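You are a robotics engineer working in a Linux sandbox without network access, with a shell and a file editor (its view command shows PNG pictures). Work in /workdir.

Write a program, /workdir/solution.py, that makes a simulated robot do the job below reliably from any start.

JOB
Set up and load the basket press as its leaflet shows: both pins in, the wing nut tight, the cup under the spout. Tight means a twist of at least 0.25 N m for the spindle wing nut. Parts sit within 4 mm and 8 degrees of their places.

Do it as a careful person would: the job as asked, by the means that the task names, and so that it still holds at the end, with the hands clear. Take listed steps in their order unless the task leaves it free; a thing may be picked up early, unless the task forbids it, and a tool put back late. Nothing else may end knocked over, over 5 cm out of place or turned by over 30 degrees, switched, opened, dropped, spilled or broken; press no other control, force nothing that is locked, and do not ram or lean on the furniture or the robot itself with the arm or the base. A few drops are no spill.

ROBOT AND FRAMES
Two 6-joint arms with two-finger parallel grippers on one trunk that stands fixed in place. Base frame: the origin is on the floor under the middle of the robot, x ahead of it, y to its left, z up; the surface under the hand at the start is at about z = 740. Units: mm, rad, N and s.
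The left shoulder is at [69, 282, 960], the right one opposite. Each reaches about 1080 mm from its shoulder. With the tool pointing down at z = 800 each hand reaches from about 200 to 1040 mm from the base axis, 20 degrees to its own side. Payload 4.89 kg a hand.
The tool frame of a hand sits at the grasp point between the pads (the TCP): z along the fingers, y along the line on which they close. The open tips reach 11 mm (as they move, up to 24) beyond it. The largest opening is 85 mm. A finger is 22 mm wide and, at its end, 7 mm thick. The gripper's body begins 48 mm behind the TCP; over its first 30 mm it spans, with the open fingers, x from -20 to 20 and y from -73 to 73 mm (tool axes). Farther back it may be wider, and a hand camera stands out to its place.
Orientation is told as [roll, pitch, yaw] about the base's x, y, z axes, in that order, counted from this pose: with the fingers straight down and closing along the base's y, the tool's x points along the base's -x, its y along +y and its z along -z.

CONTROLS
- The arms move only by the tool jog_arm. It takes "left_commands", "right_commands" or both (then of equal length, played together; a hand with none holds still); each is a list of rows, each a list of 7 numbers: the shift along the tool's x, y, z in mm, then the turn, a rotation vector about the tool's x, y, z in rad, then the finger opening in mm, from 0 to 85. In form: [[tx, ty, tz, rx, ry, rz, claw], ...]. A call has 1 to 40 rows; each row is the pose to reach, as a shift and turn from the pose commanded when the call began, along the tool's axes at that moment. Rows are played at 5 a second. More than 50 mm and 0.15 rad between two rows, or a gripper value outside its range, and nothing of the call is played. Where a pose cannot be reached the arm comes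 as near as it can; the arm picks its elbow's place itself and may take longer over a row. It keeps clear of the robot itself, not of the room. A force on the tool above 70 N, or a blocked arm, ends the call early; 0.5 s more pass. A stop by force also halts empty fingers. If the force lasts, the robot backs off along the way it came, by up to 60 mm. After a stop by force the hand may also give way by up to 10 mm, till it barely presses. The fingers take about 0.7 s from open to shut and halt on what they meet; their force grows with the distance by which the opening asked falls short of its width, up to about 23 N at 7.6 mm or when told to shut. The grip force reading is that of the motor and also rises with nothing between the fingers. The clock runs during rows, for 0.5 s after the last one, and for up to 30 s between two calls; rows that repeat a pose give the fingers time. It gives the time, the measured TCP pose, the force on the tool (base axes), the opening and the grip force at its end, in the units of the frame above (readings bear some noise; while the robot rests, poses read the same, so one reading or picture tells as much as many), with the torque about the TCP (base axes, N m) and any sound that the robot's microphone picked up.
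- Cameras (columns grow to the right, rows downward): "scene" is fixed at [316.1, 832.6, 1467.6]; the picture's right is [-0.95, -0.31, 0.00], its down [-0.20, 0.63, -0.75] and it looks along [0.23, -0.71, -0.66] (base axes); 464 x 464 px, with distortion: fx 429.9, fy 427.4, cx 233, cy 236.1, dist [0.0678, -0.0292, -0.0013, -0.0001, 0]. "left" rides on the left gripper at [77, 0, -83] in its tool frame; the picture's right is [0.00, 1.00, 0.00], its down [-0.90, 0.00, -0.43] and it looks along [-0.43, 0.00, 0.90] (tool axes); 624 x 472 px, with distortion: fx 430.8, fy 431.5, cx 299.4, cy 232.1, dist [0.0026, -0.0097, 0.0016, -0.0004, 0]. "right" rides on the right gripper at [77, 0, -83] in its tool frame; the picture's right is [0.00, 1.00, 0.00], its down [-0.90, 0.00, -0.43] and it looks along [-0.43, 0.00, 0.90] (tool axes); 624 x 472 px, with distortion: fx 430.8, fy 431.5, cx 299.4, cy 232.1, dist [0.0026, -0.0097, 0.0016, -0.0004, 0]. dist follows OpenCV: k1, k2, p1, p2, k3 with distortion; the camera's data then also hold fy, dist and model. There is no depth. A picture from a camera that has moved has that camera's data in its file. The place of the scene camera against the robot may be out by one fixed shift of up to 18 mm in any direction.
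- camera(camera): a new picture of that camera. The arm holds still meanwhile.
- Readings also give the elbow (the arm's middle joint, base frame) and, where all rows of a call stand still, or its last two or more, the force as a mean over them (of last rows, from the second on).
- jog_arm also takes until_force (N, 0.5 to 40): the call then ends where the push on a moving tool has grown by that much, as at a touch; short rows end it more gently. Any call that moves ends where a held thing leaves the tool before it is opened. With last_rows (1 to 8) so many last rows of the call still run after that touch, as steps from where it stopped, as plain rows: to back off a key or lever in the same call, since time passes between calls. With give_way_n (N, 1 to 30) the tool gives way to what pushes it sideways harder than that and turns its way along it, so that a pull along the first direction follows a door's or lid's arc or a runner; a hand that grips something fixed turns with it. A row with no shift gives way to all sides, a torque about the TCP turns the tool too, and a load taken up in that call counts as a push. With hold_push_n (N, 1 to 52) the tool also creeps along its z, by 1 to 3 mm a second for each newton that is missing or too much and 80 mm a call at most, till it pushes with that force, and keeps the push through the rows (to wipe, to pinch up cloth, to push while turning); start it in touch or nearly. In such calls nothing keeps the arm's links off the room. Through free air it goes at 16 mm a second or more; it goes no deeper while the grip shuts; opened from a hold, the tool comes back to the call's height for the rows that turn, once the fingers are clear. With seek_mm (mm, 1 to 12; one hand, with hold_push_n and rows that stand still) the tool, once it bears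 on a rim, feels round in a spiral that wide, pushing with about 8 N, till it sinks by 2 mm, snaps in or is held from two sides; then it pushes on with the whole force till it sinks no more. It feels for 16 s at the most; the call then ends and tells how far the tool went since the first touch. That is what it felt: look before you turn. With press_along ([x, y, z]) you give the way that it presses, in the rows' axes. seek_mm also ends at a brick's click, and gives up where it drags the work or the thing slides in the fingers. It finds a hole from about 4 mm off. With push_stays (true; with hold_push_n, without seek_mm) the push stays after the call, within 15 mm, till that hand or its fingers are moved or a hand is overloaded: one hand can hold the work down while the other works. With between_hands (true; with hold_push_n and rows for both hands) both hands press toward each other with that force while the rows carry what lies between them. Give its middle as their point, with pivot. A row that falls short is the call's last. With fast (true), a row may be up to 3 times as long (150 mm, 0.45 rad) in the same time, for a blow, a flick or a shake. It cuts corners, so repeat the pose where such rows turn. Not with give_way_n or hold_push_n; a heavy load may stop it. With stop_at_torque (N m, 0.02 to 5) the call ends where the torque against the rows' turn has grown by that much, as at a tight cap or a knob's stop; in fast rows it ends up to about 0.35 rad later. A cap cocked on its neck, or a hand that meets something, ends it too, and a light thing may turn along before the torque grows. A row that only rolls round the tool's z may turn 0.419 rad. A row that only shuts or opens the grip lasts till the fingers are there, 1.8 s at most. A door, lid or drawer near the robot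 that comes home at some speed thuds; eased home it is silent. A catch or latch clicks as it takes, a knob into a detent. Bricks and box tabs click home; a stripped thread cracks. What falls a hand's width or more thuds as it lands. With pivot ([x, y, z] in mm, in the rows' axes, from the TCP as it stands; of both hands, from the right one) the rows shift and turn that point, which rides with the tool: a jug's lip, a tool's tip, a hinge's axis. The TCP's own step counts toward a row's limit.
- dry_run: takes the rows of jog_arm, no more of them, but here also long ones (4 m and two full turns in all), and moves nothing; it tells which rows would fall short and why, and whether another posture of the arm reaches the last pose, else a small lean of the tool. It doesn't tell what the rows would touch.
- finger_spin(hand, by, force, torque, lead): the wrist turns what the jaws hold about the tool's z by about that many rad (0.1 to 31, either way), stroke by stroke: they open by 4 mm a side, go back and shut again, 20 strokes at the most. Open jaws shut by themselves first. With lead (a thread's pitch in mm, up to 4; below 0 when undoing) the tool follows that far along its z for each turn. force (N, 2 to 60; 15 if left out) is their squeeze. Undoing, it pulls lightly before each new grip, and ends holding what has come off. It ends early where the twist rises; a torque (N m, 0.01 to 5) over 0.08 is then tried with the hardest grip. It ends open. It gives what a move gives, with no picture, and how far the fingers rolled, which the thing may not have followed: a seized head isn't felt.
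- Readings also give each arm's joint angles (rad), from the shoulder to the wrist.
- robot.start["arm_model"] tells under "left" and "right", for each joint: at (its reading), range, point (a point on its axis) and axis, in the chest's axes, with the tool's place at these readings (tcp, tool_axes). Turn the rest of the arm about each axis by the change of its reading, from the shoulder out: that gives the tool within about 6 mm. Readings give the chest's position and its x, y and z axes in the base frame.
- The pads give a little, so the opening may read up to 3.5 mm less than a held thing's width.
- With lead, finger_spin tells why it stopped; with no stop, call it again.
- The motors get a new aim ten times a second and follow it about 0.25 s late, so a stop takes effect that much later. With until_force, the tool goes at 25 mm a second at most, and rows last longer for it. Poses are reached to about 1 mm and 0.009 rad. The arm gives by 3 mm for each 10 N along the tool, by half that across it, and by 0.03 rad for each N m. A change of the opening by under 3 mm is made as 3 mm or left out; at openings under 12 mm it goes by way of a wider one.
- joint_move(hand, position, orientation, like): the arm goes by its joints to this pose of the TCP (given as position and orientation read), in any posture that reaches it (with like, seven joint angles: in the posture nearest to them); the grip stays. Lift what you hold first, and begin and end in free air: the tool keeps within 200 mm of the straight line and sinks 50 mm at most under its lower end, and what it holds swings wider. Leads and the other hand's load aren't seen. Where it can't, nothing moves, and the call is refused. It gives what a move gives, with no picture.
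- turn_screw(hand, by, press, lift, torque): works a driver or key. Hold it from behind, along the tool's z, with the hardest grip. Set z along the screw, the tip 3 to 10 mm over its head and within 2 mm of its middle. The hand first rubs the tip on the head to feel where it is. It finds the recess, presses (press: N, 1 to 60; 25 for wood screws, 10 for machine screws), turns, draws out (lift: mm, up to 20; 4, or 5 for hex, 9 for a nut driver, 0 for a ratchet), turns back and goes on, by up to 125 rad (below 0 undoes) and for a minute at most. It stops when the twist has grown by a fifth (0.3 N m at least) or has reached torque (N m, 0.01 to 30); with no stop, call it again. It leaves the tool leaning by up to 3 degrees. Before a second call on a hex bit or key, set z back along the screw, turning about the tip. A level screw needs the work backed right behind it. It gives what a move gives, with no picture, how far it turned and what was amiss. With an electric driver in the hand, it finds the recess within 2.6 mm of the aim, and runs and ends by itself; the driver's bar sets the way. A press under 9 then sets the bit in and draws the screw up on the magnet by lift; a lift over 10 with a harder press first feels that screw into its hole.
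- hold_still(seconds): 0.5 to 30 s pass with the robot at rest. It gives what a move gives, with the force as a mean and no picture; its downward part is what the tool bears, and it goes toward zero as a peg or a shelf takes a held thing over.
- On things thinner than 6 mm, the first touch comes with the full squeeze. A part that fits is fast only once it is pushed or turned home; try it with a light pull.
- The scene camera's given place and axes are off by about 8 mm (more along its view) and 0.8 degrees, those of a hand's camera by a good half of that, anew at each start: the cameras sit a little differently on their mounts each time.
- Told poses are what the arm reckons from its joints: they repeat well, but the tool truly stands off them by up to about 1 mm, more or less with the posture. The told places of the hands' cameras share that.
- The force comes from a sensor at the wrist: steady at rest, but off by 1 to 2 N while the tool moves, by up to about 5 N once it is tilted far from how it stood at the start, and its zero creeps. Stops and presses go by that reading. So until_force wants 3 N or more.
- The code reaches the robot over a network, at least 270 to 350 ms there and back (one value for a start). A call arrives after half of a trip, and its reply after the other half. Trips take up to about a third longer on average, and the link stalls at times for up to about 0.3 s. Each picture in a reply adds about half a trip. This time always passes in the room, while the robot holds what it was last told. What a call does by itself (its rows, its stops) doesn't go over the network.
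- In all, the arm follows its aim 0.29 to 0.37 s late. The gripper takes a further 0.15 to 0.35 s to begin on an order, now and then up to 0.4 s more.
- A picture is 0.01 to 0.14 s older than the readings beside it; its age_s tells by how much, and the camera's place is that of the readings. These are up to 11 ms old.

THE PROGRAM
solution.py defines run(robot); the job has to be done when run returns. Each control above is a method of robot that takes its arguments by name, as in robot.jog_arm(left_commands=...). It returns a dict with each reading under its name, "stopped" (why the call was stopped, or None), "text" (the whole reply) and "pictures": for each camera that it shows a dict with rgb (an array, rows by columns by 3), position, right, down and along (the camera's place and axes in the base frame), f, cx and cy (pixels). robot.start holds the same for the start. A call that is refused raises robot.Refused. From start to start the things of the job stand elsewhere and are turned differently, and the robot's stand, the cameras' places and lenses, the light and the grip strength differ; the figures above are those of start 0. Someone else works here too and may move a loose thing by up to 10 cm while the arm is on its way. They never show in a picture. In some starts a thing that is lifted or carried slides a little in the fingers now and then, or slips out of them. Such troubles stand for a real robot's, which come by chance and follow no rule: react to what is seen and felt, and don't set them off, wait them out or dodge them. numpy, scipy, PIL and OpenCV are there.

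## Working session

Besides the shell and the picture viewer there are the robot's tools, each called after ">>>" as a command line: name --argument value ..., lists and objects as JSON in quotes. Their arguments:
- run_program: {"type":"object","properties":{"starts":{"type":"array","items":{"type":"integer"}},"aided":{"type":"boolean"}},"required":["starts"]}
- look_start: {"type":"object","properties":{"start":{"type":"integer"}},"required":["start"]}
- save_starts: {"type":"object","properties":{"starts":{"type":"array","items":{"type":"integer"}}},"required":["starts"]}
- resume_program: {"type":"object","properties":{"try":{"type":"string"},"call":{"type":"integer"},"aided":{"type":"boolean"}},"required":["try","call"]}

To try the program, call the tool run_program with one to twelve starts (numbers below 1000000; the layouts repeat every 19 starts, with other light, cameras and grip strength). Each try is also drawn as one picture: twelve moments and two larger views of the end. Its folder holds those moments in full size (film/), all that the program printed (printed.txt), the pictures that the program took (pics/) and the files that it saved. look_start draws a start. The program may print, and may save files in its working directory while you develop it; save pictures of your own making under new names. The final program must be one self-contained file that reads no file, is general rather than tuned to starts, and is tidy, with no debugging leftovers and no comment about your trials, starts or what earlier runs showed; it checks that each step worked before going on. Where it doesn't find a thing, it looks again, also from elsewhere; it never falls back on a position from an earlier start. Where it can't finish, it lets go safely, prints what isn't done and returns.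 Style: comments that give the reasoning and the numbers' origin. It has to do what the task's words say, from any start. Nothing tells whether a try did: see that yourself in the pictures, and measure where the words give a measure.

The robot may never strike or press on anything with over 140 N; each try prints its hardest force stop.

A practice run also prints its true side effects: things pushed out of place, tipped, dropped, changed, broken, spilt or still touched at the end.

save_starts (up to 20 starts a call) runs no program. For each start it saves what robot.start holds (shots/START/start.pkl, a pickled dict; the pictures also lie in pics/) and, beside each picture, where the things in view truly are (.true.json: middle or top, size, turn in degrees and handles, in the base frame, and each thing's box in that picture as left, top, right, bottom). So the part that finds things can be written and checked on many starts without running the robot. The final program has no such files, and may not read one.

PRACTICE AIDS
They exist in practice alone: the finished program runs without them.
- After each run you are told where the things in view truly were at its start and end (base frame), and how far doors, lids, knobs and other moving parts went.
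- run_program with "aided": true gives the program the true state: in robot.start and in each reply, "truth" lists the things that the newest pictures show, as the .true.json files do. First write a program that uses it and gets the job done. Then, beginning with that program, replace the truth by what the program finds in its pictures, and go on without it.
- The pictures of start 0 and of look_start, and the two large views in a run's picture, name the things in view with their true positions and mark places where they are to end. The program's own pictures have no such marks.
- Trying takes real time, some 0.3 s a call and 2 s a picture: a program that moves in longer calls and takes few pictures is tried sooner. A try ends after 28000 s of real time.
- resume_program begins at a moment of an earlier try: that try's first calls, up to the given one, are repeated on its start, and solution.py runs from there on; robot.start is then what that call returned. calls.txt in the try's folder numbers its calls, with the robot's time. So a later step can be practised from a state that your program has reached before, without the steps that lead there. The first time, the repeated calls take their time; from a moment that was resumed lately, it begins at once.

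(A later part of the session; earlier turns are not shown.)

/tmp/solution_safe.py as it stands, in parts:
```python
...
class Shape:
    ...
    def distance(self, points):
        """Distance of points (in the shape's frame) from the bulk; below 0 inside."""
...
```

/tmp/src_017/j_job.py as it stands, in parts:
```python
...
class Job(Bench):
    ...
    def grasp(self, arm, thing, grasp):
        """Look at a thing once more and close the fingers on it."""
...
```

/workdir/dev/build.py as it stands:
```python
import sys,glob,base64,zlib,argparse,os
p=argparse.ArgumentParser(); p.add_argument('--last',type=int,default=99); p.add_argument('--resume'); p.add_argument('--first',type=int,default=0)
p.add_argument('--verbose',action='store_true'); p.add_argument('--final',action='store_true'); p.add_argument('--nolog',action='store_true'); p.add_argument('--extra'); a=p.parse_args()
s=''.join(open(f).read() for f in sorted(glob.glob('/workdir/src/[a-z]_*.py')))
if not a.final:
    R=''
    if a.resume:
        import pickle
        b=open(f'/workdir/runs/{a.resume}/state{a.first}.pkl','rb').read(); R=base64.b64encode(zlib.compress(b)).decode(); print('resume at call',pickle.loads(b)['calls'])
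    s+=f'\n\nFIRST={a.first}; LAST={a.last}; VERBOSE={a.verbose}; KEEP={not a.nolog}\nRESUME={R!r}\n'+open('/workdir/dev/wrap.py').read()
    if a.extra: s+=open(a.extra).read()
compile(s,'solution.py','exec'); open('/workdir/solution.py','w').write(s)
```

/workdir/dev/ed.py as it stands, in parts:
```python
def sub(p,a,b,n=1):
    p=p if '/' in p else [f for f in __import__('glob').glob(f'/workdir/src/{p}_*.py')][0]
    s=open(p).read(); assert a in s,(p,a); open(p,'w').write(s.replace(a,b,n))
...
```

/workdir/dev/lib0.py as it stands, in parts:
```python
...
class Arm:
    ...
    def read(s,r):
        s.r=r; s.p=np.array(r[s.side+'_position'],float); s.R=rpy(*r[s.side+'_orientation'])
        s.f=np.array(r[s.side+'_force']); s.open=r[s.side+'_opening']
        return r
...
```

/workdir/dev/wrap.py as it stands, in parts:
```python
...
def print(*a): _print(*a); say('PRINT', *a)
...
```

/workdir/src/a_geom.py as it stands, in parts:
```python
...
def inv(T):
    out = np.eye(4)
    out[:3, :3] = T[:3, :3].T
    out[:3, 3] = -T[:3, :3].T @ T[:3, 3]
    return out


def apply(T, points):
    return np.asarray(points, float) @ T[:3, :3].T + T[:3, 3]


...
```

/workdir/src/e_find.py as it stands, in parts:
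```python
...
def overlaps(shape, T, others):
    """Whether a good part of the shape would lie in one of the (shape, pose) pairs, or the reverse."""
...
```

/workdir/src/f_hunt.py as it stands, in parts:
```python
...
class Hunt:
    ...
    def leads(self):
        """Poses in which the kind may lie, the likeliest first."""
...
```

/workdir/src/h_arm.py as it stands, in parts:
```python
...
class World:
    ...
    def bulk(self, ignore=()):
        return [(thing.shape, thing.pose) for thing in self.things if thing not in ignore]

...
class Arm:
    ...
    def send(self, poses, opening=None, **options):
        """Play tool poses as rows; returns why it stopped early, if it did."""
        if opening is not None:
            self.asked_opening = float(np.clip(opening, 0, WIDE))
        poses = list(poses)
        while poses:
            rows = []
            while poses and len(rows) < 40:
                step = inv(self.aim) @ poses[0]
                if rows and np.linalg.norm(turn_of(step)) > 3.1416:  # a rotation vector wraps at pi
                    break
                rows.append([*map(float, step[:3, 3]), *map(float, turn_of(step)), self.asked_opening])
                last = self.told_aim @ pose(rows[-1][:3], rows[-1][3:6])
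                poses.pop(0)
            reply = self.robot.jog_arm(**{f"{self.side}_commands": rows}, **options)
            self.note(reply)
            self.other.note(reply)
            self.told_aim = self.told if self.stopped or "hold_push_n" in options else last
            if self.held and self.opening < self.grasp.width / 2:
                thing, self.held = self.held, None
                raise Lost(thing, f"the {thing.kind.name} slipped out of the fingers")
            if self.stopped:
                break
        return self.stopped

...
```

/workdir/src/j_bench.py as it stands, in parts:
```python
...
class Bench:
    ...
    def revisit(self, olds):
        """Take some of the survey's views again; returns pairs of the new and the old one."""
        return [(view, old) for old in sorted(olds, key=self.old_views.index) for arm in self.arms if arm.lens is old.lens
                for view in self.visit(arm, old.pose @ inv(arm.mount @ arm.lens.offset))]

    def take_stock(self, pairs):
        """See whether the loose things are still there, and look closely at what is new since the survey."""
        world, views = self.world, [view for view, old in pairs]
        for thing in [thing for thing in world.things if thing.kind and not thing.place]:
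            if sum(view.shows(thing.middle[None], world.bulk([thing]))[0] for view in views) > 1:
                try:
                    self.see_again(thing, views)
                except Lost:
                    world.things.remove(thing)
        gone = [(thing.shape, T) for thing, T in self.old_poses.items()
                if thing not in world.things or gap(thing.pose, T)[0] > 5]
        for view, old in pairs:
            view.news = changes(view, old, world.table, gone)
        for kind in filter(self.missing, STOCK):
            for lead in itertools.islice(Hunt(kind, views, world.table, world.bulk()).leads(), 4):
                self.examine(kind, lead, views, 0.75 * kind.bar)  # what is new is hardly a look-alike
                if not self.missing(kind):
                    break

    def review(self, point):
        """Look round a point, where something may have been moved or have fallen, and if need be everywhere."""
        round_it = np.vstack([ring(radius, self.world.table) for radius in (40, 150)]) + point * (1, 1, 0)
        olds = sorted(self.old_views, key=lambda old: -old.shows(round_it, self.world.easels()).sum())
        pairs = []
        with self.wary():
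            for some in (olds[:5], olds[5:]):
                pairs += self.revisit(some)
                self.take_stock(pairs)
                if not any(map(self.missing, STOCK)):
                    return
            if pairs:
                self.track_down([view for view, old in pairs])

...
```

```bash
cd /workdir; cat src/f_hunt.py; grep -h -A1 "left the tool" runs/0[0-3]*/trace.txt | grep -v "^--" | sed 's/F \[.*\] op/op/' | cut -c1-150 | awk 'NR%2==1{a=$0} NR%2==0{print substr(a,index(a,"op"),18), "|", substr($0,1,90)}' | sort | awk '{$4="";print}' | cut -c1-110 | tail -70
```

```text
# --------------------------------------------------------------------------------------
# Finding again: a part that has fallen may lie anyhow, and on anything. It is sought
# among the edges that neither the survey's pictures nor the known things account for.
# --------------------------------------------------------------------------------------
SPHERE = Rotation.random(400, 0).apply(UP)  # directions some 10 degrees apart


@functools.lru_cache(maxsize=None)
def sketches(shape):
    """For each direction of SPHERE, the indices of 40 edge points that show from there."""
    seen = (shape.seen_from(shape.middle + 300 * way) for way in SPHERE)
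    return np.array([index[np.linspace(0, len(index) - 1, 40).astype(int)] for index in seen])


def changes(view, old, table, gone):
    """From 0 to 1 per pixel: how much a view differs from an older one from the same place.

    gone: the (shape, pose) pairs that have left since. All counts as new where they were.
    """
    pixels = old.project(view.on_plane(np.dstack(np.meshgrid(*map(np.arange, view.size))), table + 20))
    before, now = (cv2.GaussianBlur(tint(image), (0, 0), 1) for image in (old.sample(pixels), view.image))
    now -= np.median(now - before, (0, 1))  # the exposure follows what is in view
    square = np.ones((5, 5), np.uint8)  # the pictures match to within two pixels
    excess = now - np.clip(now, cv2.erode(before, square), cv2.dilate(before, square))
    # Brightness counts little, since shadows change it as well.
    change = cv2.dilate(np.clip(np.linalg.norm(excess / (0.3, 0.06, 0.06), axis=2) - 0.3, 0, 1), square)
    return np.where(view.open_pixels(gone), change, np.maximum(change, 0.7)) * old.frames(pixels)


class Clues:
    """A view's unexplained edges, and for eight directions the distance to the nearest of them."""

    def __init__(self, view, shape, others):
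        self.view, self.shape, self.mask = view, shape, view.open_pixels()
        known = np.zeros_like(self.mask)
        for other, T in others:
            points = apply(T, other.points[other.seen_from(apply(inv(T), view.eye))])
            u, v = np.rint(view.project(points[view.shows(points, others)])).astype(int).T
            known[v, u] = 1
        self.weight = view.news * self.mask * (1 - 0.8 * cv2.dilate(known, np.ones((5, 5), np.uint8)))
        colour, blur = (tint(view.image) * HUE_WEIGHTS, 1.5) if shape.by_hue else (view.image, 0.5)
        x, y = (cv2.Sobel(cv2.GaussianBlur(np.float32(colour), (0, 0), blur), -1, *order) for order in ((1, 0), (0, 1)))
        floor = 8 * EDGE_FLOOR  # Sobel gives eight times the slope
        edges = cv2.Canny(np.int16(x), np.int16(y), 0.5 * floor, 1.5 * floor, L2gradient=True)
        self.edges = (edges > 0) & (self.weight > 0.1)
        heading = np.arctan2(-2 * (x * y).sum(2), (y * y - x * x).sum(2)) / 2
        lines = (self.edges & (np.abs(wrap(heading - k * np.pi / 8, np.pi)) < 0.3) for k in range(8))
        self.distances = np.dstack([cv2.distanceTransform(np.uint8(~line), cv2.DIST_L2, 3) for line in lines])

    def spots(self, table, rng):
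        """Points at random heights on the sight lines of the edges, the more the newer these are."""
        v, u = np.nonzero(self.edges)
        pixels = np.repeat(np.c_[u, v], 8, axis=0)
        share = self.weight[pixels[:, 1], pixels[:, 0]] ** 2 * ((self.view.eye[2] - table) / 500) ** 2
        pixels = pixels[rng.random(len(pixels)) < share]
        return self.view.on_plane(pixels, table + rng.exponential(45, len(pixels)))

    def hits(self, poses, width):
        """Per pose, how many of its 40 points lie within about width mm of an edge, and how many are in view."""
        view, shape, turns = self.view, self.shape, poses[:, :3, :3]
        sight = view.eye - poses[:, :3, 3] - turns @ shape.middle
        index = sketches(shape)[((sight[:, None] @ turns)[:, 0] @ SPHERE.T).argmax(1)]
        points = shape.points[index] @ turns.swapaxes(1, 2) + poses[:, None, :3, 3]
        pixels = view.project(points)
        along = view.project(points + shape.along[index] @ turns.swapaxes(1, 2)) - pixels
        heading = np.rint(np.arctan2(along[..., 1], along[..., 0]) * 8 / np.pi).astype(int) % 8
        u, v = np.moveaxis(np.clip(np.rint(pixels).astype(int), 0, view.size - 1), -1, 0)
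        miss = self.distances[v, u, heading] * np.linalg.norm(sight, axis=1)[:, None] / view.focal[0]
        return (self.weight[v, u] ** 0.5 / (1 + (miss / width) ** 2)).sum(1), self.mask[v, u].sum(1)


class Hunt:
    """The search for a kind in some views, among the known (shape, pose) pairs."""

    def __init__(self, kind, views, table, others):
        self.kind, self.views, self.table, self.others = kind, views, table, others
        self.clues, self.rng = [Clues(view, kind.shape, others) for view in views], np.random.default_rng(0)
        self.spots = np.zeros((0, 3))
        for clues in self.clues:
            spots = clues.spots(table, self.rng)
            heights = np.min([spots[:, 2] - table] + [shape.distance(apply(inv(T), spots)) for shape, T in others], 0)
            spots = spots[(heights > 0) & (heights < 25)]  # a part rests on something
            self.spots = np.vstack([self.spots, spots[clues.view.shows(spots, others)]])

    def varied(self, poses, twists):
        """The poses shifted along the base's axes, and turned about the shape's middle."""
        middle, out = self.kind.shape.middle, poses.copy()
        out[:, :3, :3] = Rotation.from_rotvec(twists[:, 3:]).as_matrix() @ poses[:, :3, :3]
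        out[:, :3, 3] += twists[:, :3] + (poses - out)[:, :3, :3] @ middle
        return out

    def sunk(self, poses):
        """How far the shape would reach into the table at each pose."""
        corners = self.kind.shape.corners
        bottom = (poses[:, 2, :3] @ corners[::len(corners) // 40 + 1].T).min(1) + poses[:, 2, 3]
        return np.maximum(self.table - bottom, 0)

    def scores(self, poses, width):
        hit, seen = np.sum([clues.hits(poses, width) for clues in self.clues], axis=0)
        likeness = self.kind.likeness(poses, self.views, [clues.mask for clues in self.clues], anyhow=True)
        return hit / (seen + 20) * likeness ** 0.5 / (1 + (self.sunk(poses) / (2 * width)) ** 2)

    def climb(self, spots, count=16000):
        """The best (score, pose) near some spots: of many random poses the better ones are varied, ever less."""
        rng, shape, size = self.rng, self.kind.shape, self.kind.shape.radius
        rests = [shifted(T, -apply(T, shape.middle)) for rest in self.kind.rests
                 for T in (flat(yaw=yaw) @ rest.pose for yaw in np.arange(90) * np.pi / 45)]
        poses = self.varied(rng.choice(rests, count), np.c_[
            rng.choice(spots, count) + rng.normal(size=(count, 3)) * size * (0.3, 0.3, 0.15),
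            rng.normal(size=(count, 3)) * rng.choice([0, 0.2, 0.7], (count, 1))])
        poses[:, 2, 3] += self.sunk(poses)
        scores = self.scores(poses, 0.12 * size)
        for keep, share in ((240, 0.12), (160, 0.1), (100, 0.08), (60, 0.06), (40, 0.045), (30, 0.03), (20, 0.02)):
            parents = poses[np.argsort(-scores)[:keep]]
            poses = np.tile(parents, (5000 // keep, 1, 1))
            twists = rng.normal(size=(len(poses), 6)) * rng.uniform(0.3, 1.2, (len(poses), 1)) * np.repeat((size, 1.7), 3)
            poses = np.vstack([parents, self.varied(poses, share * twists)])
            scores = self.scores(poses, max(0.7 * share * size, 1.0))
            best = scores.reshape(-1, keep).argmax(0) * keep + np.arange(keep)
            poses, scores = poses[best], scores[best]
        return scores.max(), poses[scores.argmax()]

    def leads(self):
        """Poses in which the kind may lie, the likeliest first."""
        spots, shape = self.spots, self.kind.shape
        while len(spots) > 20:
            score, T = self.climb(spots)
            if score < 0.12:  # true ones have 0.2 to 0.6
                return
            yield T
            spots = spots[np.linalg.norm((spots - apply(T, shape.middle))[:, :2], axis=1) > shape.radius + 25]

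    def identify(self, lead, views):
        """The (quality, pose) of the part near a lead, as some close views have it."""
        kind, shape, masks = self.kind, self.kind.shape, [view.open_pixels() for view in views]

        def rated(T, spread=(2, 2, 2, 0.06, 0.06, 0.06)):
            T, support = fit(shape, T, views, spread, self.others)
            likeness = kind.likeness([T], views, masks, anyhow=True)[0]
            return support * likeness ** 0.5 * (not overlaps(shape, T, self.others)), kind.plainest(T)

        def best(finds):
            return max(finds, key=lambda pair: pair[0] + 0.03 * kind.upright(pair[1]))

        point, size = apply(lead, shape.middle), shape.high - shape.low
        near = self.spots[np.linalg.norm((self.spots - point)[:, :2], axis=1) < shape.radius + 25]
        quality, T = rated(lead)
        for spots in (np.vstack([near, point]), [point]) * 2:
            quality, T = best([(quality, T), rated(self.climb(spots)[1])])
            if quality > kind.bar:
                break
        # A part may look almost the same when it is turned so as to fill the same box, or on by a few staves.
        twins = [T @ about(shape.middle, turn.as_rotvec()) @ flat(yaw=staves * np.pi / 10)
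                 for turn in Rotation.create_group("O") if np.abs(np.abs(turn.apply(size)) - size).max() < 7
                 for staves in (range(-3, 4) if kind in HALVES else [0])]
        quality, T = best(map(rated, twins))
        # If it looks as well standing on the table, it is taken to do so.
        standing = flat(z=self.table, yaw=yaw_of(T @ inv(kind.rest))) @ kind.rest
        standing = shifted(standing, (apply(T, shape.middle) - apply(standing, shape.middle)) * (1, 1, 0))
        standing = rated(standing, (2, 2, 0.01, 1e-5, 1e-5, 0.06))
        return standing if standing[0] > quality - 0.04 else (quality, T)


op 0.0 1.8  | [147 455s] PRINT second pin: the pin slipped out of the fingers
op 0.0 12.8  | [201 585s] PRINT front mash bag: the mash bag slipped out of the fingers
op 0.0 13.5  | [158 479s] trouble half-moon board the half-moon board slipped out of the fingers
op 0.0 15.6  | [84 281s] PRINT black-hooped half: the black-hooped half slipped out of the fingers
op 0.0 15.9  | [100 334s] trouble wing nut the wing nut slipped out of the fingers
op 0.0 18.5  | [126 387s] trouble pin the pin slipped out of the fingers
op 0.0 19.0  | [100 299s] trouble pin the pin slipped out of the fingers
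op 0.0 20.1  | [275 695s] PRINT wing nut: the wing nut slipped out of the fingers
op 0.0 21.4  | [183 566s] PRINT second pin: the pin slipped out of the fingers
op 0.0 21.8  | [104 315s] PRINT first pin: the pin slipped out of the fingers
op 0.0 21.9  | [489 1346s] PRINT cup: the cup slipped out of the fingers
op 0.0 22.7  | [190 583s] PRINT first pin: the pin slipped out of the fingers
op 0.0 23.1  | [55 188s] PRINT black-hooped half: the black-hooped half slipped out of the fingers
op 0.0 23.6  | [118 363s] PRINT first pin: the pin slipped out of the fingers
op 0.0 23.9  | [356 965s] PRINT wing nut: the wing nut slipped out of the fingers
op 0.0 25.2  | [140 414s] PRINT second pin: the pin slipped out of the fingers
op 0.0 25.7  | [140 398s] PRINT second pin: the pin slipped out of the fingers
op 0.0 25.9  | [75 240s] PRINT silver-hooped half: the silver-hooped half slipped out of the fingers
op 0.0 28.1  | [212 576s] PRINT front board: the half-moon board slipped out of the fingers
op 0.0 3.2  | [188 551s] PRINT back mash bag: the mash bag slipped out of the fingers
op 0.0 33.1  | [171 504s] PRINT second pin: the pin slipped out of the fingers
op 0.0 7.1  | [185 533s] PRINT back mash bag: the mash bag slipped out of the fingers
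op 19.6 2.4  | [461 1244s] PRINT cup: the cup slipped out of the fingers
op 21.6 1.3  | [224 591s] PRINT back board: the half-moon board slipped out of the fingers
op 21.6 2.1  | [455 1223s] PRINT cup: the cup slipped out of the fingers
op 31.2 1.6  | [389 996s] fit cup 1v sup 0.05 moved [-0.06 0.05 -0.26] [-0.82 0.05 0.02]
op 32.5 1.8  | [252 665s] PRINT second block: the press block slipped out of the fingers
op 33.3 1.8  | [842 1791s] x the mash bag slipped out of the fingers
op 34.1 2.3  | [336 863s] PRINT first block: the press block slipped out of the fingers
op 35.1 1.9  | [286 787s] PRINT second block: the press block slipped out of the fingers
op 35.6 0.1  | [473 1313s] fit cup 1v sup 0.08 moved [-0.13 -0.39 0.6 ] [0.38 0.27 0.07]
op 35.9 0.0  | [256 785s] fit mash bag 1v sup 0.11 moved [ 0. 0.01 -0.05] [-0. -0.09 -0.05]
op 36.1 0.1  | [256 684s] fit mash bag 1v sup 0.05 moved [-0.02 -0.06 0.02] [-0.03 0.01 0.01]
op 36.3 1.2  | [200 563s] fit half-moon board 1v sup 0.01 moved [ 0.02 -0.04 -0. ] [-0.05 -0.01 -0.03]
op 36.4 0.1  | [877 1896s] x the mash bag slipped out of the fingers
```

```bash
cd /workdir; cat > /tmp/e1.py <<'EOF'
exec(open('/workdir/dev/ed.py').read())
sub('h','''            if self.held and self.opening < self.grasp.width / 2:
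''','''            if self.held and (self.opening < self.grasp.width / 2 or "left the tool" in str(self.stopped)):
''')
sub('f','''    def leads(self):
        """Poses in which the kind may lie, the likeliest first."""''','''    def leads(self, least):
        """Poses in which the kind may lie, the likeliest first. True ones score 0.2 to 0.6."""''')
sub('f','''            if score < 0.12:  # true ones have 0.2 to 0.6
''','''            if score < least:
''')
sub('f','''    def identify(self, lead, views):''','''    def possible(self, T):
        """Whether a part can lie at T: on a known thing, or so low that the table or some clutter bears it."""
        shape = self.kind.shape
        points = apply(T, shape.points[::5])
        borne = any(other.distance(apply(inv(U), points)).min() < 4 for other, U in self.others)
        return (borne or points[:, 2].min() < self.table + 30) and not overlaps(shape, T, self.others)

    def identify(self, lead, views):''')
sub('f','likeness ** 0.5 * (not overlaps(shape, T, self.others)), kind','likeness ** 0.5 * self.possible(T), kind')
sub('j','def take_stock(self, pairs):','def take_stock(self, pairs, least):')
sub('j','world.bulk()).leads(), 4)','world.bulk()).leads(least), 4)')
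sub('j','''            for some in (olds[:5], olds[5:]):
                pairs += self.revisit(some)
                self.take_stock(pairs)
''','''            for some, least in ((olds[:5], 0.2), (olds[5:], 0.12)):  # faint leads wait till all is seen
                pairs += self.revisit(some)
                self.take_stock(pairs, least)
''')
EOF
python /tmp/e1.py; cat dev/t13.py dev/cases.py; sed -n 1,54p src/e_find.py
```

```text
exec(open('/workdir/dev/cases.py').read())
print([(k.name,len(k.cores)) for k in STOCK])
args=sys.argv[1:]; part=None
if args and args[0] in('e','o'): part=int(args.pop(0)=='o')
want=[int(a) for a in args]; ims=[]
BALL=functools.lru_cache(None)(lambda r: Shape(Solid(disc(r),-r*.5,r*.5,edges=''),cell=3))
for n,c in enumerate(load_cases()):
    if want and n not in want or part is not None and n%2!=part: continue
    t0=time.time(); K=c['K']
    now={i:t for i,t in zip(c['ids'],c['things'])}
    gone=[(KINDS[k].shape,T) for k,T,i in c['first'] if i not in now or gap(now[i].pose,T)[0]>5]
    balls=[(BALL(t.shape.radius),pose(t.middle)) for t in c['things'] if t.margin>10 and np.linalg.norm(t.middle-c['mid'])>t.shape.radius+K.shape.radius]
    bulk=[(t.shape,t.pose) for t in c['things'] if t.margin<10]
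    for old,new in c['P']: new.news=changes(new,old,c['table'],gone)*new.open_pixels(balls)
    far=[new for old,new in c['P']]
    leads=list(itertools.islice(Hunt(K,far,c['table'],bulk).leads(),3)); errs=[round(float(np.linalg.norm(apply(p,K.shape.middle)-c['mid']))) for p in leads]
    t1=time.time()
    lead=next((p for p,e in zip(leads,errs) if e<60),pose(c['mid']+(20,15,0)-K.shape.middle))
    q,T=Hunt(K,far+c['C'],c['table'],bulk).identify(lead,c['C'])
    wrong=[(k.name[:6],round(Hunt(k,far+c['C'],c['table'],bulk).identify(pose(c['mid']-k.shape.middle),c['C'])[0]/k.bar,2)) for k in np.random.default_rng(n).choice([k for k in STOCK if k is not K and k is not PIN_HOLDER],2,replace=False)] if os.environ.get('W') else ''
    print(n,wrong,K.name,len(far),'leads',errs,'q %.2f bar %.2f'%(q,K.bar),'err',(apply(T,K.shape.middle)-c['mid']).round(1),'tilt',round(np.degrees(tilt_of(T))),c['truth']['tilt'],'%.1f %.1f'%(t1-t0,time.time()-t1),flush=True)
    for v in c['C'][:3 if want else 1]:
        im=crop(draw(v,[(K.shape,T)]),v,c['mid'],110,220); cv2.putText(im,str(n),(5,20),0,0.7,(0,255,255),2); ims.append(im)
tile(ims,6,out='/workdir/view/a.png' if not part else '/workdir/view/b.png')
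exec(open('/workdir/dev/L.py').read())
KINDS=list(STOCK)
def load_cases():
    for d in sorted(glob.glob('/workdir/runs/027_start*')):
        f=d+'/cases.pkl'
        if not os.path.exists(f): continue
        V,arms,P,s=run_views(os.path.basename(d)); by={v.call:v for v in V}
        for c in pickle.load(open(f,'rb')):
            S=c['state']
            for a,(l,m) in zip(arms.values(),S['lens']): vars(a.lens).update(l)
            c['run']=os.path.basename(d); c['K']=KINDS[c['kind']]; c['survey']=V[:22]
            c['P']=[(by[a],by[b]) for a,b in c['pairs']]; c['C']=[by[a] for a in c['close']]
            c['things']=[Thing(PRESS if k=='P' else EASEL if k=='E' else KINDS[k].shape,T,None if isinstance(k,str) else KINDS[k],m) for k,T,m,p in S['things']]
            if 'nut' in c['truth']['name']: c['K']=WING_NUT
            c['mid']=np.array(c['truth']['centre'],float); c['table']=S['table']
            yield c
def crop(im,view,p,r=60,size=180):
    u=np.rint(view.project(p[None])[0]).astype(int); im=cv2.copyMakeBorder(im,400,400,400,400,0); u=np.clip(u,-300,900)+400
    return cv2.resize(im[u[1]-r:u[1]+r,u[0]-r:u[0]+r],(size,size),interpolation=cv2.INTER_AREA)
def bgr(v): return np.clip(v.image,0,255).astype(np.uint8)[...,::-1].copy()
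# --------------------------------------------------------------------------------------
# Finding: the pictures are laid out as maps of level planes, and each kind's outline is
# slid and turned over the maps of the heights at which its edges lie.
# --------------------------------------------------------------------------------------
class Rest:
    """A shape as it lies on the table with one of its directions down, and its edges from above."""

    def __init__(self, shape, down, period, cell):
        self.period = period if abs(down[2]) == 1 else 2 * np.pi
        self.pose = shape.grounded(pose(turn=unit(np.cross(UP, down) + 1e-9 * X) * np.arccos(-down[2])))
        seen = shape.seen_from(apply(inv(self.pose), 3000 * UP))
        points, along = apply(self.pose, shape.points[seen]), shape.along[seen] @ self.pose[:3, :3].T
        points[:, 2] = np.round(points[:, 2] / (3 * cell)) * 3 * cell
        share = (points[:, 2] == points[:, 2:]).mean(1)
        keep = (np.abs(along[:, 2]) < 0.5) & (share > 0.1)  # level edges, at the main heights
        self.points, self.headings = points[keep], np.arctan2(along[keep, 1], along[keep, 0])


class Kind:
    """A sort of thing: its shape, its colours, and how often it repeats in a turn (0: it is round).

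    patches: points on it, with the tint that they show against the table's and its scatter.
    falls: the other directions of its frame that may point down after a fall.
    bar: the least quality of a find. True ones have 0.4 to 0.75, look-alikes up to 0.4.
    """

    def __init__(self, name, shape, patches, repeats=1, down=-UP, falls=(), cell=2.0, bar=0.39):
        self.name, self.shape, self.patches = name, shape, patches
        self.repeats, self.cell, self.bar = repeats, cell, bar
        self.rests = [Rest(shape, unit(way), repeats and 2 * np.pi / repeats, cell) for way in (down, *falls)]
        self.rest = self.rests[0].pose
        # Of a fallen part only the points within its body still show its colour, in any shade.
        self.cores = [(spots - 5 * UP, middle, np.multiply(scatter, (1.5, 1, 1))) for spots, middle, scatter in patches
                      if (spots - 5 * UP > shape.low).all() and (spots - 5 * UP < shape.high).all()]

    def upright(self, T):
        return tilt_of(T @ inv(self.rest)) < 0.25

    def plainest(self, T):
        """Of the poses that are all the same for this shape, the one that is nearest to upright."""
        if self.shape is PIN or not self.repeats:
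            return T @ flat(yaw=np.arctan2(-T[2, 1], -T[2, 0]))
        if self.shape in (BAG, BOARD, BLOCK) and T[2, 2] < 0:
            return T @ about(self.shape.middle, np.pi * X)
        return T

    def likeness(self, poses, views, masks, anyhow=False):
        """From 0 to 1 for each pose: how well the colours there suit this kind."""
        poses, result = np.array(poses), 1.0
        patches = self.cores if anyhow or not self.upright(poses[0]) else self.patches
        for spots, middle, scatter in patches:
            points = spots @ poses[:, :3, :3].swapaxes(1, 2) + poses[:, None, :3, 3]
            total, count = 0.03, 0.1  # what no view shows is in doubt
            for view, mask in zip(views, masks):
```

```bash
cd /workdir; sed -i 's/\.leads(),3)/.leads(0.12),3)/' dev/t13.py; (python dev/t13.py > /tmp/t13.out 2>&1 &) ; python dev/build.py
```

```text
(no output)
```

>>> run_program --starts '[111,112,113,114,115,116,117,118,119,120,121,122]' --aided true

```text
start 111: the simulator could not run this start; take another

start 112: the simulator could not run this start; take another

start 113: the simulator could not run this start; take another

start 114: the simulator could not run this start; take another

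start 115: the simulator could not run this start; take another

start 116: the simulator could not run this start; take another

start 117: the simulator could not run this start; take another

start 118: the simulator could not run this start; take another

start 119: the simulator could not run this start; take another

start 120: the simulator could not run this start; take another

start 121: the simulator could not run this start; take another

start 122: the simulator could not run this start; take another
```

```bash
cd /workdir; free -m; df -h /workdir /tmp | cat; du -sh runs; ps aux --sort=-%mem | head -5 | cut -c1-150; cat /tmp/t13.out | cut -c1-150; ls -d runs/03[3-9]*
```

```text
               total        used        free      shared  buff/cache   available
Mem:            3984        1052        2956          13         200        2932
Swap:              0           0           0
Filesystem      Size  Used Avail Use% Mounted on
/dev/vda        252G   17G   66G  20% /
/dev/vda        252G   17G   66G  20% /
15G	runs
USER       PID %CPU %MEM    VSZ   RSS TTY      STAT START   TIME COMMAND
root         1  0.3  0.3  67432 15268 ?        S<Ll Dec27   3:16 /process_api --firecracker-init --addr 0.0.0.0:2024 --max-ws-buffer-size 32768 --bloc
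agent    16452  0.0  0.1   7112  4240 ?        R    05:47   0:00 ps aux --sort=-%mem
[('silver-hooped half', 1), ('black-hooped half', 1), ('mash bag', 2), ('half-moon board', 1), ('thrust plate', 1), ('wing nut', 1), ('cup', 1), ('pin
0  half-moon board 1 leads [3, 234, 199] q 0.70 bar 0.39 err [ 0.1  0.4 -0.5] tilt 0 0 1.6 2.4
1  cup 1 leads [17, 456, 430] q 0.41 bar 0.39 err [-1.   0.1 -1.7] tilt 88 89 1.6 3.3
2  pin 4 leads [1, 303] q 0.43 bar 0.39 err [-0.3 -0.7  0.2] tilt 90 90 5.7 4.3
3  wing nut 4 leads [1] q 0.54 bar 0.39 err [ 0.2  0.6 -0.3] tilt 0 0 4.1 4.1
4  half-moon board 4 leads [3, 320, 361] q 0.76 bar 0.39 err [-0.1 -0.5 -0.4] tilt 0 180 5.3 3.8
5  thrust plate 4 leads [1, 358] q 0.48 bar 0.39 err [ 0.  -0.4  0.1] tilt 0 0 5.8 4.6
6  cup 1 leads [5, 114] q 0.55 bar 0.39 err [0.  0.1 0. ] tilt 0 0 1.6 3.7
7  half-moon board 4 leads [1, 138] q 0.65 bar 0.39 err [-0.1  0.3  0.3] tilt 0 180 6.1 4.2
8  mash bag 4 leads [1, 49] q 0.59 bar 0.15 err [ 0.6 -0.1  1.3] tilt 19 19 7.7 5.2
9  press block 4 leads [1, 84, 519] q 0.58 bar 0.39 err [ 1.5  0.6 -0.9] tilt 1 0 5.6 4.4
10  wing nut 4 leads [1, 362] q 0.35 bar 0.39 err [ 0.5 -0.  -0.8] tilt 69 69 5.3 12.5
11  press block 2 leads [4, 414, 428] q 0.60 bar 0.39 err [ 0.8 -0.2 -1.3] tilt 0 180 2.5 2.9
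12  cup 4 leads [1, 167, 220] q 0.50 bar 0.39 err [ 0.4 -0.3  0.1] tilt 87 87 6.4 5.1
13  half-moon board 2 leads [3, 570] q 0.55 bar 0.39 err [ 0.7 -0.1 -1. ] tilt 37 38 2.9 3.0
14  black-hooped half 4 leads [3, 90, 40] q 0.46 bar 0.30 err [ 1.   0.  -0.7] tilt 65 65 8.9 17.1
15  pin 2 leads [18] q 0.50 bar 0.39 err [-0.2  0.6 -1.2] tilt 89 90 2.2 3.4
16  press block 4 leads [538, 498, 414] q 0.57 bar 0.39 err [ 1.3  0.6 -0.8] tilt 11 12 9.1 5.2
17  pin 2 leads [482, 1, 242] q 0.32 bar 0.39 err [-0.  -0.3 -0.7] tilt 55 56 10.3 13.7
18  press block 3 leads [1, 379, 402] q 0.63 bar 0.39 err [ 0.  -0.4  0.4] tilt 14 15 4.5 3.8
19  half-moon board 3 leads [1, 223, 365] q 0.66 bar 0.39 err [ 0.  -1.1  0. ] tilt 0 0 4.5 3.7
20  cup 3 leads [6, 88, 471] q 0.54 bar 0.39 err [-0.2 -0.3 -0.5] tilt 88 87 5.0 4.9
21  wing nut 1 leads [298, 8, 255] q 0.41 bar 0.39 err [1.1 0.2 0.2] tilt 90 90 1.6 2.8
22  half-moon board 3 leads [2, 345, 494] q 0.67 bar 0.39 err [ 0.7  0.3 -0.5] tilt 0 0 4.4 3.7
23  mash bag 4 leads [2, 10, 48] q 0.52 bar 0.15 err [0.8 0.9 0.2] tilt 89 90 7.2 15.1
24  black-hooped half 3 leads [25, 70, 50] q 0.41 bar 0.30 err [ 0.9  0.5 -0.7] tilt 48 49 16.1 80.7
25  press block 4 leads [1, 399, 97] q 0.52 bar 0.39 err [-0.1  0.1 -0. ] tilt 88 90 34.3 29.4
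26  half-moon board 1 leads [10, 93, 59] q 0.76 bar 0.39 err [-0.3 -0.2 -0.5] tilt 0 0 9.8 1883.7
27  thrust plate 3 leads [1, 22, 177] q 0.62 bar 0.39 err [-0.8 -0.  -0.1] tilt 4 4 12.2 4.0
28  press block 4 leads [2, 313, 300] q 0.49 bar 0.39 err [-0.2  0.4 -0.8] tilt 0 180 5.6 4.4
runs/033_start102
runs/033_start103
runs/033_start104
runs/033_start107
runs/033_start109
runs/034_start111
runs/034_start112
runs/034_start113
runs/034_start114
runs/034_start115
runs/034_start116
runs/034_start117
runs/034_start118
runs/034_start119
runs/034_start120
runs/034_start121
runs/034_start122
```

```bash
cd /workdir; for d in runs/034_*; do echo $d $(tail -1 $d/trace.txt 2>/dev/null| cut -c1-100); done; dmesg 2>/dev/null | tail -5; sed -n 1,125p src/d_vision.py
```

```text
runs/034_start111 [50 149s] find silver-hooped half [((0.57), ([612., 233., 776.]), 0), ((0.15), ([667., 616., 776.]),
runs/034_start112 [50 145s] calibrate 22 sup 0.79 [635.57 60.43 740.18] [0. 0. 0.08] [(([-2.98, -5.27, 3.65]), ([-1.27
runs/034_start113 [50 146s] calibrate 22 sup 0.76 [634.2 -40.18 740.01] [-0. 0. 0.05] [(([ 0.67, 1.62, -1.58]), ([-0.6
runs/034_start114 [51 154s] find mash bag [((0.38), ([407., 444., 766.]), 0), ((0.35), ([495., 274., 766.]), 0)]
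runs/034_start115 [26 53s] calibrate 12 sup 0.81 [635.14 -39.07 739.94] [0. 0. 0.02] [(([ 3.14, 0.91, -10.83]), ([ 1.1
runs/034_start116 [26 54s] calibrate 12 sup 0.82 [764.77 -60.24 739.94] [ 0. 0. 179.99] [(([-3.45, -1.16, -4.84]), ([-
runs/034_start117 [49 141s] find silver-hooped half [((0.67), ([534., 289., 776.]), 0), ((0.13), ([726., 702., 776.]),
runs/034_start118 [26 55s] calibrate 12 sup 0.78 [634.85 9.21 739.95] [0. 0. 0.07] [(([ 2.78, 3.77, -4.7 ]), ([-0.12,
runs/034_start119 [48 135s] find press block [((0.7), ([ 641., -193., 753.]), 0), ((0.7), ([ 753., -263., 753.]), 0),
runs/034_start120 [51 150s] find silver-hooped half [((0.62), ([592., 244., 776.]), 0), ((0.15), ([581., 235., 776.]),
runs/034_start121 [50 148s] find thrust plate [((0.56), ([688., -81., 751.]), 0), ((0.41), ([550., 671., 751.]), 0), (
runs/034_start122 [49 142s] find wing nut [((0.64), ([ 596., -148., 751.]), 0), ((0.36), ([ 757., -470., 751.]), 0), (
# --------------------------------------------------------------------------------------
# Seeing: a shape's pose is fitted to the edges in pictures.
# --------------------------------------------------------------------------------------
EDGE_FLOOR = 4.0  # grey levels per pixel: a weaker slope is grain or a soft shadow
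HUE_WEIGHTS = (50, 0, 150)  # turn a tint into about as many grey levels


def tint(colour):
    """Brightness, redness and blueness as logarithms, so that light and cast only add to them."""
    red, green, blue = np.moveaxis(np.log(np.maximum(colour, 0) + 8.0), -1, 0)
    return np.stack([(red + green + blue) / 3, red - green, blue - green], -1)


class Lens:
    """What a hand's told poses are off by, and how its camera sees the table.

    offset: how the camera truly sits on its mount. zeros: what each joint's reading is off by.
    """

    def __init__(self):
        self.offset, self.zeros, self.wood = np.eye(4), np.zeros(6), np.zeros(3)

    def correction(self, screws):
        """From told to true poses, in a posture whose joints move the hand by these screws."""
        twist = screws @ self.zeros
        return pose(twist[:3], twist[3:])


class View:
    """A picture, its camera, and the robot's own parts that stand in it."""

    def __init__(self, picture, lens, screws, blockers=()):
        self.lens, self.screws, self.blockers = lens, screws, list(blockers)
        self.news = 1.0  # or per pixel, how far it differs from an older view
        self.image = cv2.GaussianBlur(np.asarray(picture["rgb"], np.float32), (0, 0), 0.7)
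        self.size = np.array(self.image.shape[1::-1])
        self.focal = np.array([picture["f"], picture.get("fy", picture["f"])], float)
        self.centre = np.array([picture["cx"], picture["cy"]], float)
        self.bend = np.array(picture.get("dist", np.zeros(5)), float)
        u, _, vt = np.linalg.svd(np.array([picture[axis] for axis in ("right", "down", "along")], float).T)
        self.told = np.eye(4)
        self.told[:3, :3], self.told[:3, 3] = u @ vt, picture["position"]

    @property
    def pose(self):
        return self.lens.correction(self.screws) @ self.told @ self.lens.offset

    @property
    def eye(self):
        return self.pose[:3, 3]

    def coarser(self, times):
        """This view with pixels that are so many times as wide."""
        view = copy.copy(self)
        view.image = cv2.resize(self.image, None, fx=1 / times, fy=1 / times, interpolation=cv2.INTER_AREA)
        view.size = np.array(view.image.shape[1::-1])
        view.focal, view.centre = self.focal / times, (self.centre + 0.5) / times - 0.5
        return view

    def project(self, points):
        local = apply(inv(self.pose), points)
        depth = np.maximum(local[..., 2], 1e-3)
        x, y = local[..., 0] / depth, local[..., 1] / depth
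        r2 = np.minimum(x * x + y * y, 1.5)  # the lens model folds back far outside the picture
        k1, k2, p1, p2, k3 = self.bend
        radial = 1 + r2 * (k1 + r2 * (k2 + r2 * k3))
        inside = r2 < 1.5
        bent = np.stack([x * radial + inside * (2 * p1 * x * y + p2 * (r2 + 2 * x * x)),
                         y * radial + inside * (p1 * (r2 + 2 * y * y) + 2 * p2 * x * y)], -1)
        return bent * self.focal + self.centre

    def on_plane(self, pixels, z):
        """Where the sight lines of pixels come down to the height z."""
        xy = (pixels - self.centre) / self.focal
        r2 = (xy ** 2).sum(-1, keepdims=True)  # a hand's lens bends so little that it is undone to first order
        way = np.insert(xy / (1 + r2 * (self.bend[0] + r2 * self.bend[1])), 2, 1, axis=-1) @ self.pose[:3, :3].T
        return self.eye + way * ((z - self.eye[2]) / np.minimum(way[..., 2], -0.05))[..., None]

    def frames(self, pixels, border=3):
        return ((pixels > border) & (pixels < self.size - 1 - border)).all(-1)

    def shows(self, points, others=()):
        """Which points lie in the picture and behind none of the (shape, pose) pairs."""
        shown = self.frames(self.project(points))
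        for shape, T in self.blockers + list(others):
            if shown.any():
                back = inv(T)
                shown[shown] = ~shape.hides(apply(back, points[shown]), apply(back, self.eye))
        return shown

    def open_pixels(self, others=()):
        """A mask of the picture without its border, the fingers and the given (shape, pose) pairs."""
        mask = np.pad(np.ones(self.size[::-1] - 2, np.uint8), 1)
        for shape, T in self.blockers + list(others):
            for solid in shape.solids:
                corners = apply(T, solid.corners[::len(solid.corners) // 150 + 1])
                rods = np.linspace(corners[:, None], corners[None], 5).reshape(-1, 3)
                ahead = rods[apply(inv(self.pose), rods)[:, 2] > 10]
                if len(ahead):
                    pixels = np.clip(self.project(ahead), -2e4, 2e4).astype(np.int32)
                    cv2.fillConvexPoly(mask, cv2.convexHull(pixels), 0)
        return cv2.erode(mask, np.ones((7, 7), np.uint8))

    def tints(self, points):
        """The tints at rows of points, against the table's."""
        return tint(self.sample(self.project(points))) - self.lens.wood

    def sample(self, pixels):
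        return cv2.remap(self.image, pixels.astype(np.float32), None, cv2.INTER_CUBIC,
                         borderMode=cv2.BORDER_REPLICATE)


class Edges:
    """A shape's edge points in one view, with the picture's slope across each of them."""
    STEP = 0.5  # pixels

    def __init__(self, view, shape, T, reach, others=()):
        index = shape.seen_from(apply(inv(T), view.eye))
        index = index[::len(index) // 900 + 1]
        points = apply(T, shape.points[index])
        pixels = view.project(points)
        along = view.project(points + shape.along[index] @ T[:3, :3].T) - pixels
        camera = view.pose
        local = apply(inv(camera), points)
        scale = view.focal[0] / np.maximum(local[:, 2], 1)
```

```bash
cd /workdir; pkill -f dev/t13.py; cat dev/fake.py; cat src/b_shape.py; sed -n 1,30p src/a_geom.py
```

```text
# a kinematic stand-in for the robot, to catch plain mistakes before a run
import pickle,sys,glob,numpy as np
from scipy.spatial.transform import Rotation as Rot
exec(''.join(open(f).read() for f in sorted(glob.glob('/workdir/src/[a-z]_*.py'))))
class Fake:
    Refused=RuntimeError
    def __init__(s,n):
        s.start=pickle.load(open(f'/workdir/shots/{n}/start.pkl','rb')); s.r=dict(s.start); s.r['stopped']=None
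        w=World(740); s.a={k:Arm(s,k,w) for k in('left','right')}; s.rows=0; s.T={k:a.told for k,a in s.a.items()}
    def jog_arm(s,**k):
        for side in s.a:
            if side+'_commands' in k:
                a=s.a[side]; prev=np.eye(4); rows=k[side+'_commands']; assert len(rows)<=40
                for r in rows:
                    D=pose(r[:3],r[3:6]); d,an=gap(prev,D); assert d<=50 and an<=0.15,(d,an); prev=D; s.rows+=1
                T=s.T[side]=s.T[side]@D; q=a.kinematics.solve(T,0)
                s.r[side+'_position']=T[:3,3]; s.r[side+'_orientation']=Rot.from_matrix((T@TOOL_DOWN)[:3,:3]).as_euler('xyz'); s.r[side+'_joint angles']=np.insert(q,2,0); s.r[side+'_opening']=r[6]
                print(side,len(rows),T[:3,3].round(),q.round(2))
        return s.r
    def camera(s,camera): return s.start
if __name__=='__main__':
    job=Job(Fake(int(sys.argv[1])))
    job.park(job.arms[1])
    print(len(job.sweep_table()))
# --------------------------------------------------------------------------------------
# Shapes: every thing is a few upright solids, which give both its edges and its bulk.
# --------------------------------------------------------------------------------------
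def arc(radius, start, end, centre=(0, 0), count=12):
    angles = np.linspace(start, end, count)
    return np.c_[np.cos(angles), np.sin(angles)] * radius + centre


def disc(radius, x=0.0, y=0.0):
    count = int(np.clip(1.5 * radius, 20, 72))
    return arc(radius, 0, 2 * np.pi, (x, y), count + 1)[:-1]


def box(x0, x1, y0, y1):
    return np.array([(x0, y0), (x1, y0), (x1, y1), (x0, y1)], float)


def turned(outline, angle):
    c, s = np.cos(angle), np.sin(angle)
    return outline @ np.array([[c, s], [-s, c]])


def inset(outline, by):
    """The outline with every side moved inward."""
    along = unit(np.roll(outline, -1, 0) - outline)
    before = np.roll(along, 1, 0)
    corner = (along + before) / (1 + (along * before).sum(1))[:, None]
    return outline + by * corner[:, ::-1] * (-1, 1)


class Solid:
    """An outline (counter-clockwise) drawn upward through levels, perhaps with a hole.

    A level is a height, or a height and how far the outline is drawn in there.
    edges names the edges that show in a picture: t(op), b(ottom), s(ides).
    """

    def __init__(self, outline, *levels, hole=None, edges="tbs"):
        self.outline, self.hole, self.edges = outline, hole, edges
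        self.levels = [z if isinstance(z, tuple) else (z, 0.0) for z in levels]
        self.corners = np.array([(*xy, z) for z, by in self.levels for xy in inset(outline, by)])

    def edge_rows(self, step):
        """Per edge point: place, direction, and the normals of the two faces that meet there."""
        rows = []

        def add(starts, ends, face_a, face_b):
            for a, b, first, second in zip(starts, ends, face_a, face_b):
                count = max(1, int(np.linalg.norm(b - a) / step + 0.37))
                for share in (np.arange(count) + 0.5) / count:
                    rows.append((*(a + share * (b - a)), *unit(b - a), *first, *second))

        for loop in (self.outline, self.hole):
            if loop is None:
                continue
            outer = loop is self.outline
            rings = [np.c_[inset(loop, by) if outer else loop[::-1], np.full(len(loop), z)]
                     for z, by in self.levels]
            cap = np.tile(UP, (len(loop), 1))
            faces = [unit(np.cross(np.roll(low, -1, 0) - low, high - low))
                     for low, high in zip(rings, rings[1:])]
            for k, (ring, below, above) in enumerate(zip(rings, [-cap] + faces, faces + [cap])):
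                place = "b" if k == 0 else "t" if k == len(faces) else "s"
                if place in self.edges and (outer or place == "t"):
                    add(ring, np.roll(ring, -1, 0), below, above)
            if outer and "s" in self.edges:
                for low, high, face in zip(rings, rings[1:], faces):
                    add(low, high, face, np.roll(face, 1, 0))
        return rows


class Shape:
    """step: between edge points. cell, pad: the grain of the distance maps, and their reach."""

    def __init__(self, *solids, step=2.0, cell=0.5, pad=30.0, by_hue=False):
        self.solids, self.cell, self.by_hue = solids, cell, by_hue
        rows = np.array([row for solid in solids for row in solid.edge_rows(step)]).reshape(-1, 12)
        self.points, self.along, self.face_a, self.face_b = np.split(rows, 4, axis=1)
        self.corners = np.vstack([solid.corners for solid in solids])
        self.sharp = (self.face_a * self.face_b).sum(1) < 0.6  # faces over 53 degrees apart

        # The bulk: one slab between each two levels, as a map of distances to its outline.
        slabs = [(inset(s.outline, max(a[1], b[1])), s.hole, a[0], b[0])
                 for s in solids for a, b in zip(s.levels, s.levels[1:])]
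        self.bottoms, self.tops = np.array([slab[2:] for slab in slabs], float).T
        self.low, self.high = self.corners.min(0), self.corners.max(0)
        self.middle = (self.low + self.high) / 2
        self.radius = np.linalg.norm(self.high - self.low) / 2
        self.origin = self.low[:2] - pad
        size = np.ceil((self.high[:2] + pad - self.origin) / cell).astype(int)
        self.maps = np.empty((*size, len(slabs)), np.float32)
        for k, (outline, hole, _, _) in enumerate(slabs):
            mask = np.zeros(size[::-1], np.uint8)
            for loop, value in ((outline, 1), (hole, 0)):
                if loop is not None:
                    cells = np.round((loop - self.origin) / cell * 16).astype(np.int32)
                    cv2.fillPoly(mask, [cells], value, shift=4)
            outside, inside = (cv2.distanceTransform(m, cv2.DIST_L2, cv2.DIST_MASK_PRECISE)
                               for m in (1 - mask, mask))
            self.maps[..., k] = (outside - np.maximum(inside - 1, 0)).T * cell
        # For sight lines: a bit per slab, by place and by height. The slabs are shrunk a
        # little so that an edge does not hide itself.
        bits = 1 << np.arange(len(slabs))
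        heights = np.arange(self.low[2], self.high[2] + cell, cell)[:, None]
        self.place_bits = (self.maps < -0.5 * cell) @ bits
        self.height_bits = ((heights >= self.bottoms) & (heights <= self.tops)) @ bits
        self.height_bits[[0, -1]] = 0

    def grounded(self, T):
        """The pose moved up or down till the shape stands on z = 0."""
        return shifted(T, -apply(T, self.corners)[:, 2].min() * UP)

    def distance(self, points):
        """Distance of points (in the shape's frame) from the bulk; below 0 inside."""
        cells = np.round((points[:, :2] - self.origin) / self.cell).astype(int)
        held = np.clip(cells, 0, np.array(self.maps.shape[:2]) - 1)
        side = self.maps[held[:, 0], held[:, 1]] + np.hypot(*(cells - held).T)[:, None] * self.cell
        height = np.maximum(self.bottoms - points[:, 2:], points[:, 2:] - self.tops)
        outside = np.hypot(np.maximum(side, 0), np.maximum(height, 0))
        return (outside + np.minimum(np.maximum(side, height), 0)).min(1)

    def hides(self, points, eye):
        """Which points the bulk hides from the eye (all in the shape's frame)."""
        length = np.linalg.norm(eye - points, axis=1)
        way = unit(eye - points) + 1e-9
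        near, far = (self.low - points) / way, (self.high - points) / way
        enter = np.maximum(np.minimum(near, far).max(1), 2 * self.cell)
        leave = np.minimum(np.maximum(near, far).min(1), length)
        hidden = enter < leave
        if hidden.any():
            enter, leave = enter[hidden, None], leave[hidden, None]
            along = np.minimum(enter + np.arange(0, (leave - enter).max(), 2 * self.cell), leave)
            samples = points[hidden, None] + way[hidden, None] * along[..., None]
            x, y, z = np.moveaxis((samples - (*self.origin, self.low[2])) / self.cell + 0.5, -1, 0).astype(int)
            hidden[hidden] = (self.place_bits[x, y] & self.height_bits.take(z, mode="clip")).any(1)
        return hidden

    def seen_from(self, eye):
        """Indices of the edge points that show: creases, and the outlines of round faces."""
        way = eye - self.points
        a, b = (way * self.face_a).sum(1) > 0, (way * self.face_b).sum(1) > 0
        index = np.flatnonzero(np.where(self.sharp, a | b, a != b))
        return index[~self.hides(self.points[index], eye)]


import contextlib
import copy
import functools
import heapq
import itertools

import cv2
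import numpy as np
from scipy import ndimage
from scipy.spatial.distance import cdist
from scipy.spatial.transform import Rotation

# --------------------------------------------------------------------------------------
# Poses: 4 x 4 matrices, mm and rad.
# --------------------------------------------------------------------------------------
X, Y, UP = np.eye(3)
TOOL_DOWN = np.diag([-1.0, 1.0, -1.0, 1.0])  # the tool's axes at roll = pitch = yaw = 0


def pose(position=(0, 0, 0), turn=(0, 0, 0)):
    """A pose from a position and a rotation vector."""
    T = np.eye(4)
    T[:3, :3] = cv2.Rodrigues(np.array(turn, float))[0]
    T[:3, 3] = position
    return T


def flat(x=0.0, y=0.0, z=0.0, yaw=0.0):
    """An upright pose."""
    return pose((x, y, z), (0, 0, yaw))
```

```bash
cd /workdir; sed -i "s/ and all(len(kk\[a\])==len(k\[a\]) for a in k if 'commands' in a): break/ and not (len(kk.get('left_commands',()))==1 and len(k.get('left_commands',()))!=1): break/" dev/replay.py; python dev/replay.py 033_start102 v 2>&1 | tail -90; python - <<'EOF'
exec(open('/workdir/dev/L.py').read())
for k,v in list(globals().items()):
    if isinstance(v,Shape): print(k,v.maps.shape,v.maps.nbytes>>20,v.place_bits.nbytes>>20,len(v.points))
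EOF
```

```text
imports rss 78 peak 78
loaded rss 162 peak 162
    easel rss 220 peak 220
    easel rss 220 peak 220
    easel rss 220 peak 220
    easel rss 220 peak 220
27 jog_arm rss 220 peak 220 22.3s
diverged at 47 camera jog_arm
end rss 159 peak 224
PRESS (598, 536, 13) 15 2 3145
BAG (219, 308, 7) 1 0 1150
BOARD (219, 321, 1) 0 0 608
BLOCK (265, 162, 1) 0 0 236
PLATE (256, 256, 2) 0 0 504
NUT (239, 177, 3) 0 0 503
CUP (216, 216, 3) 0 0 1110
PIN (296, 296, 4) 1 0 760
PIN_BLOCK (300, 192, 2) 0 0 200
EASEL (433, 505, 3) 2 1 672
FINGER (184, 192, 3) 0 0 0
```

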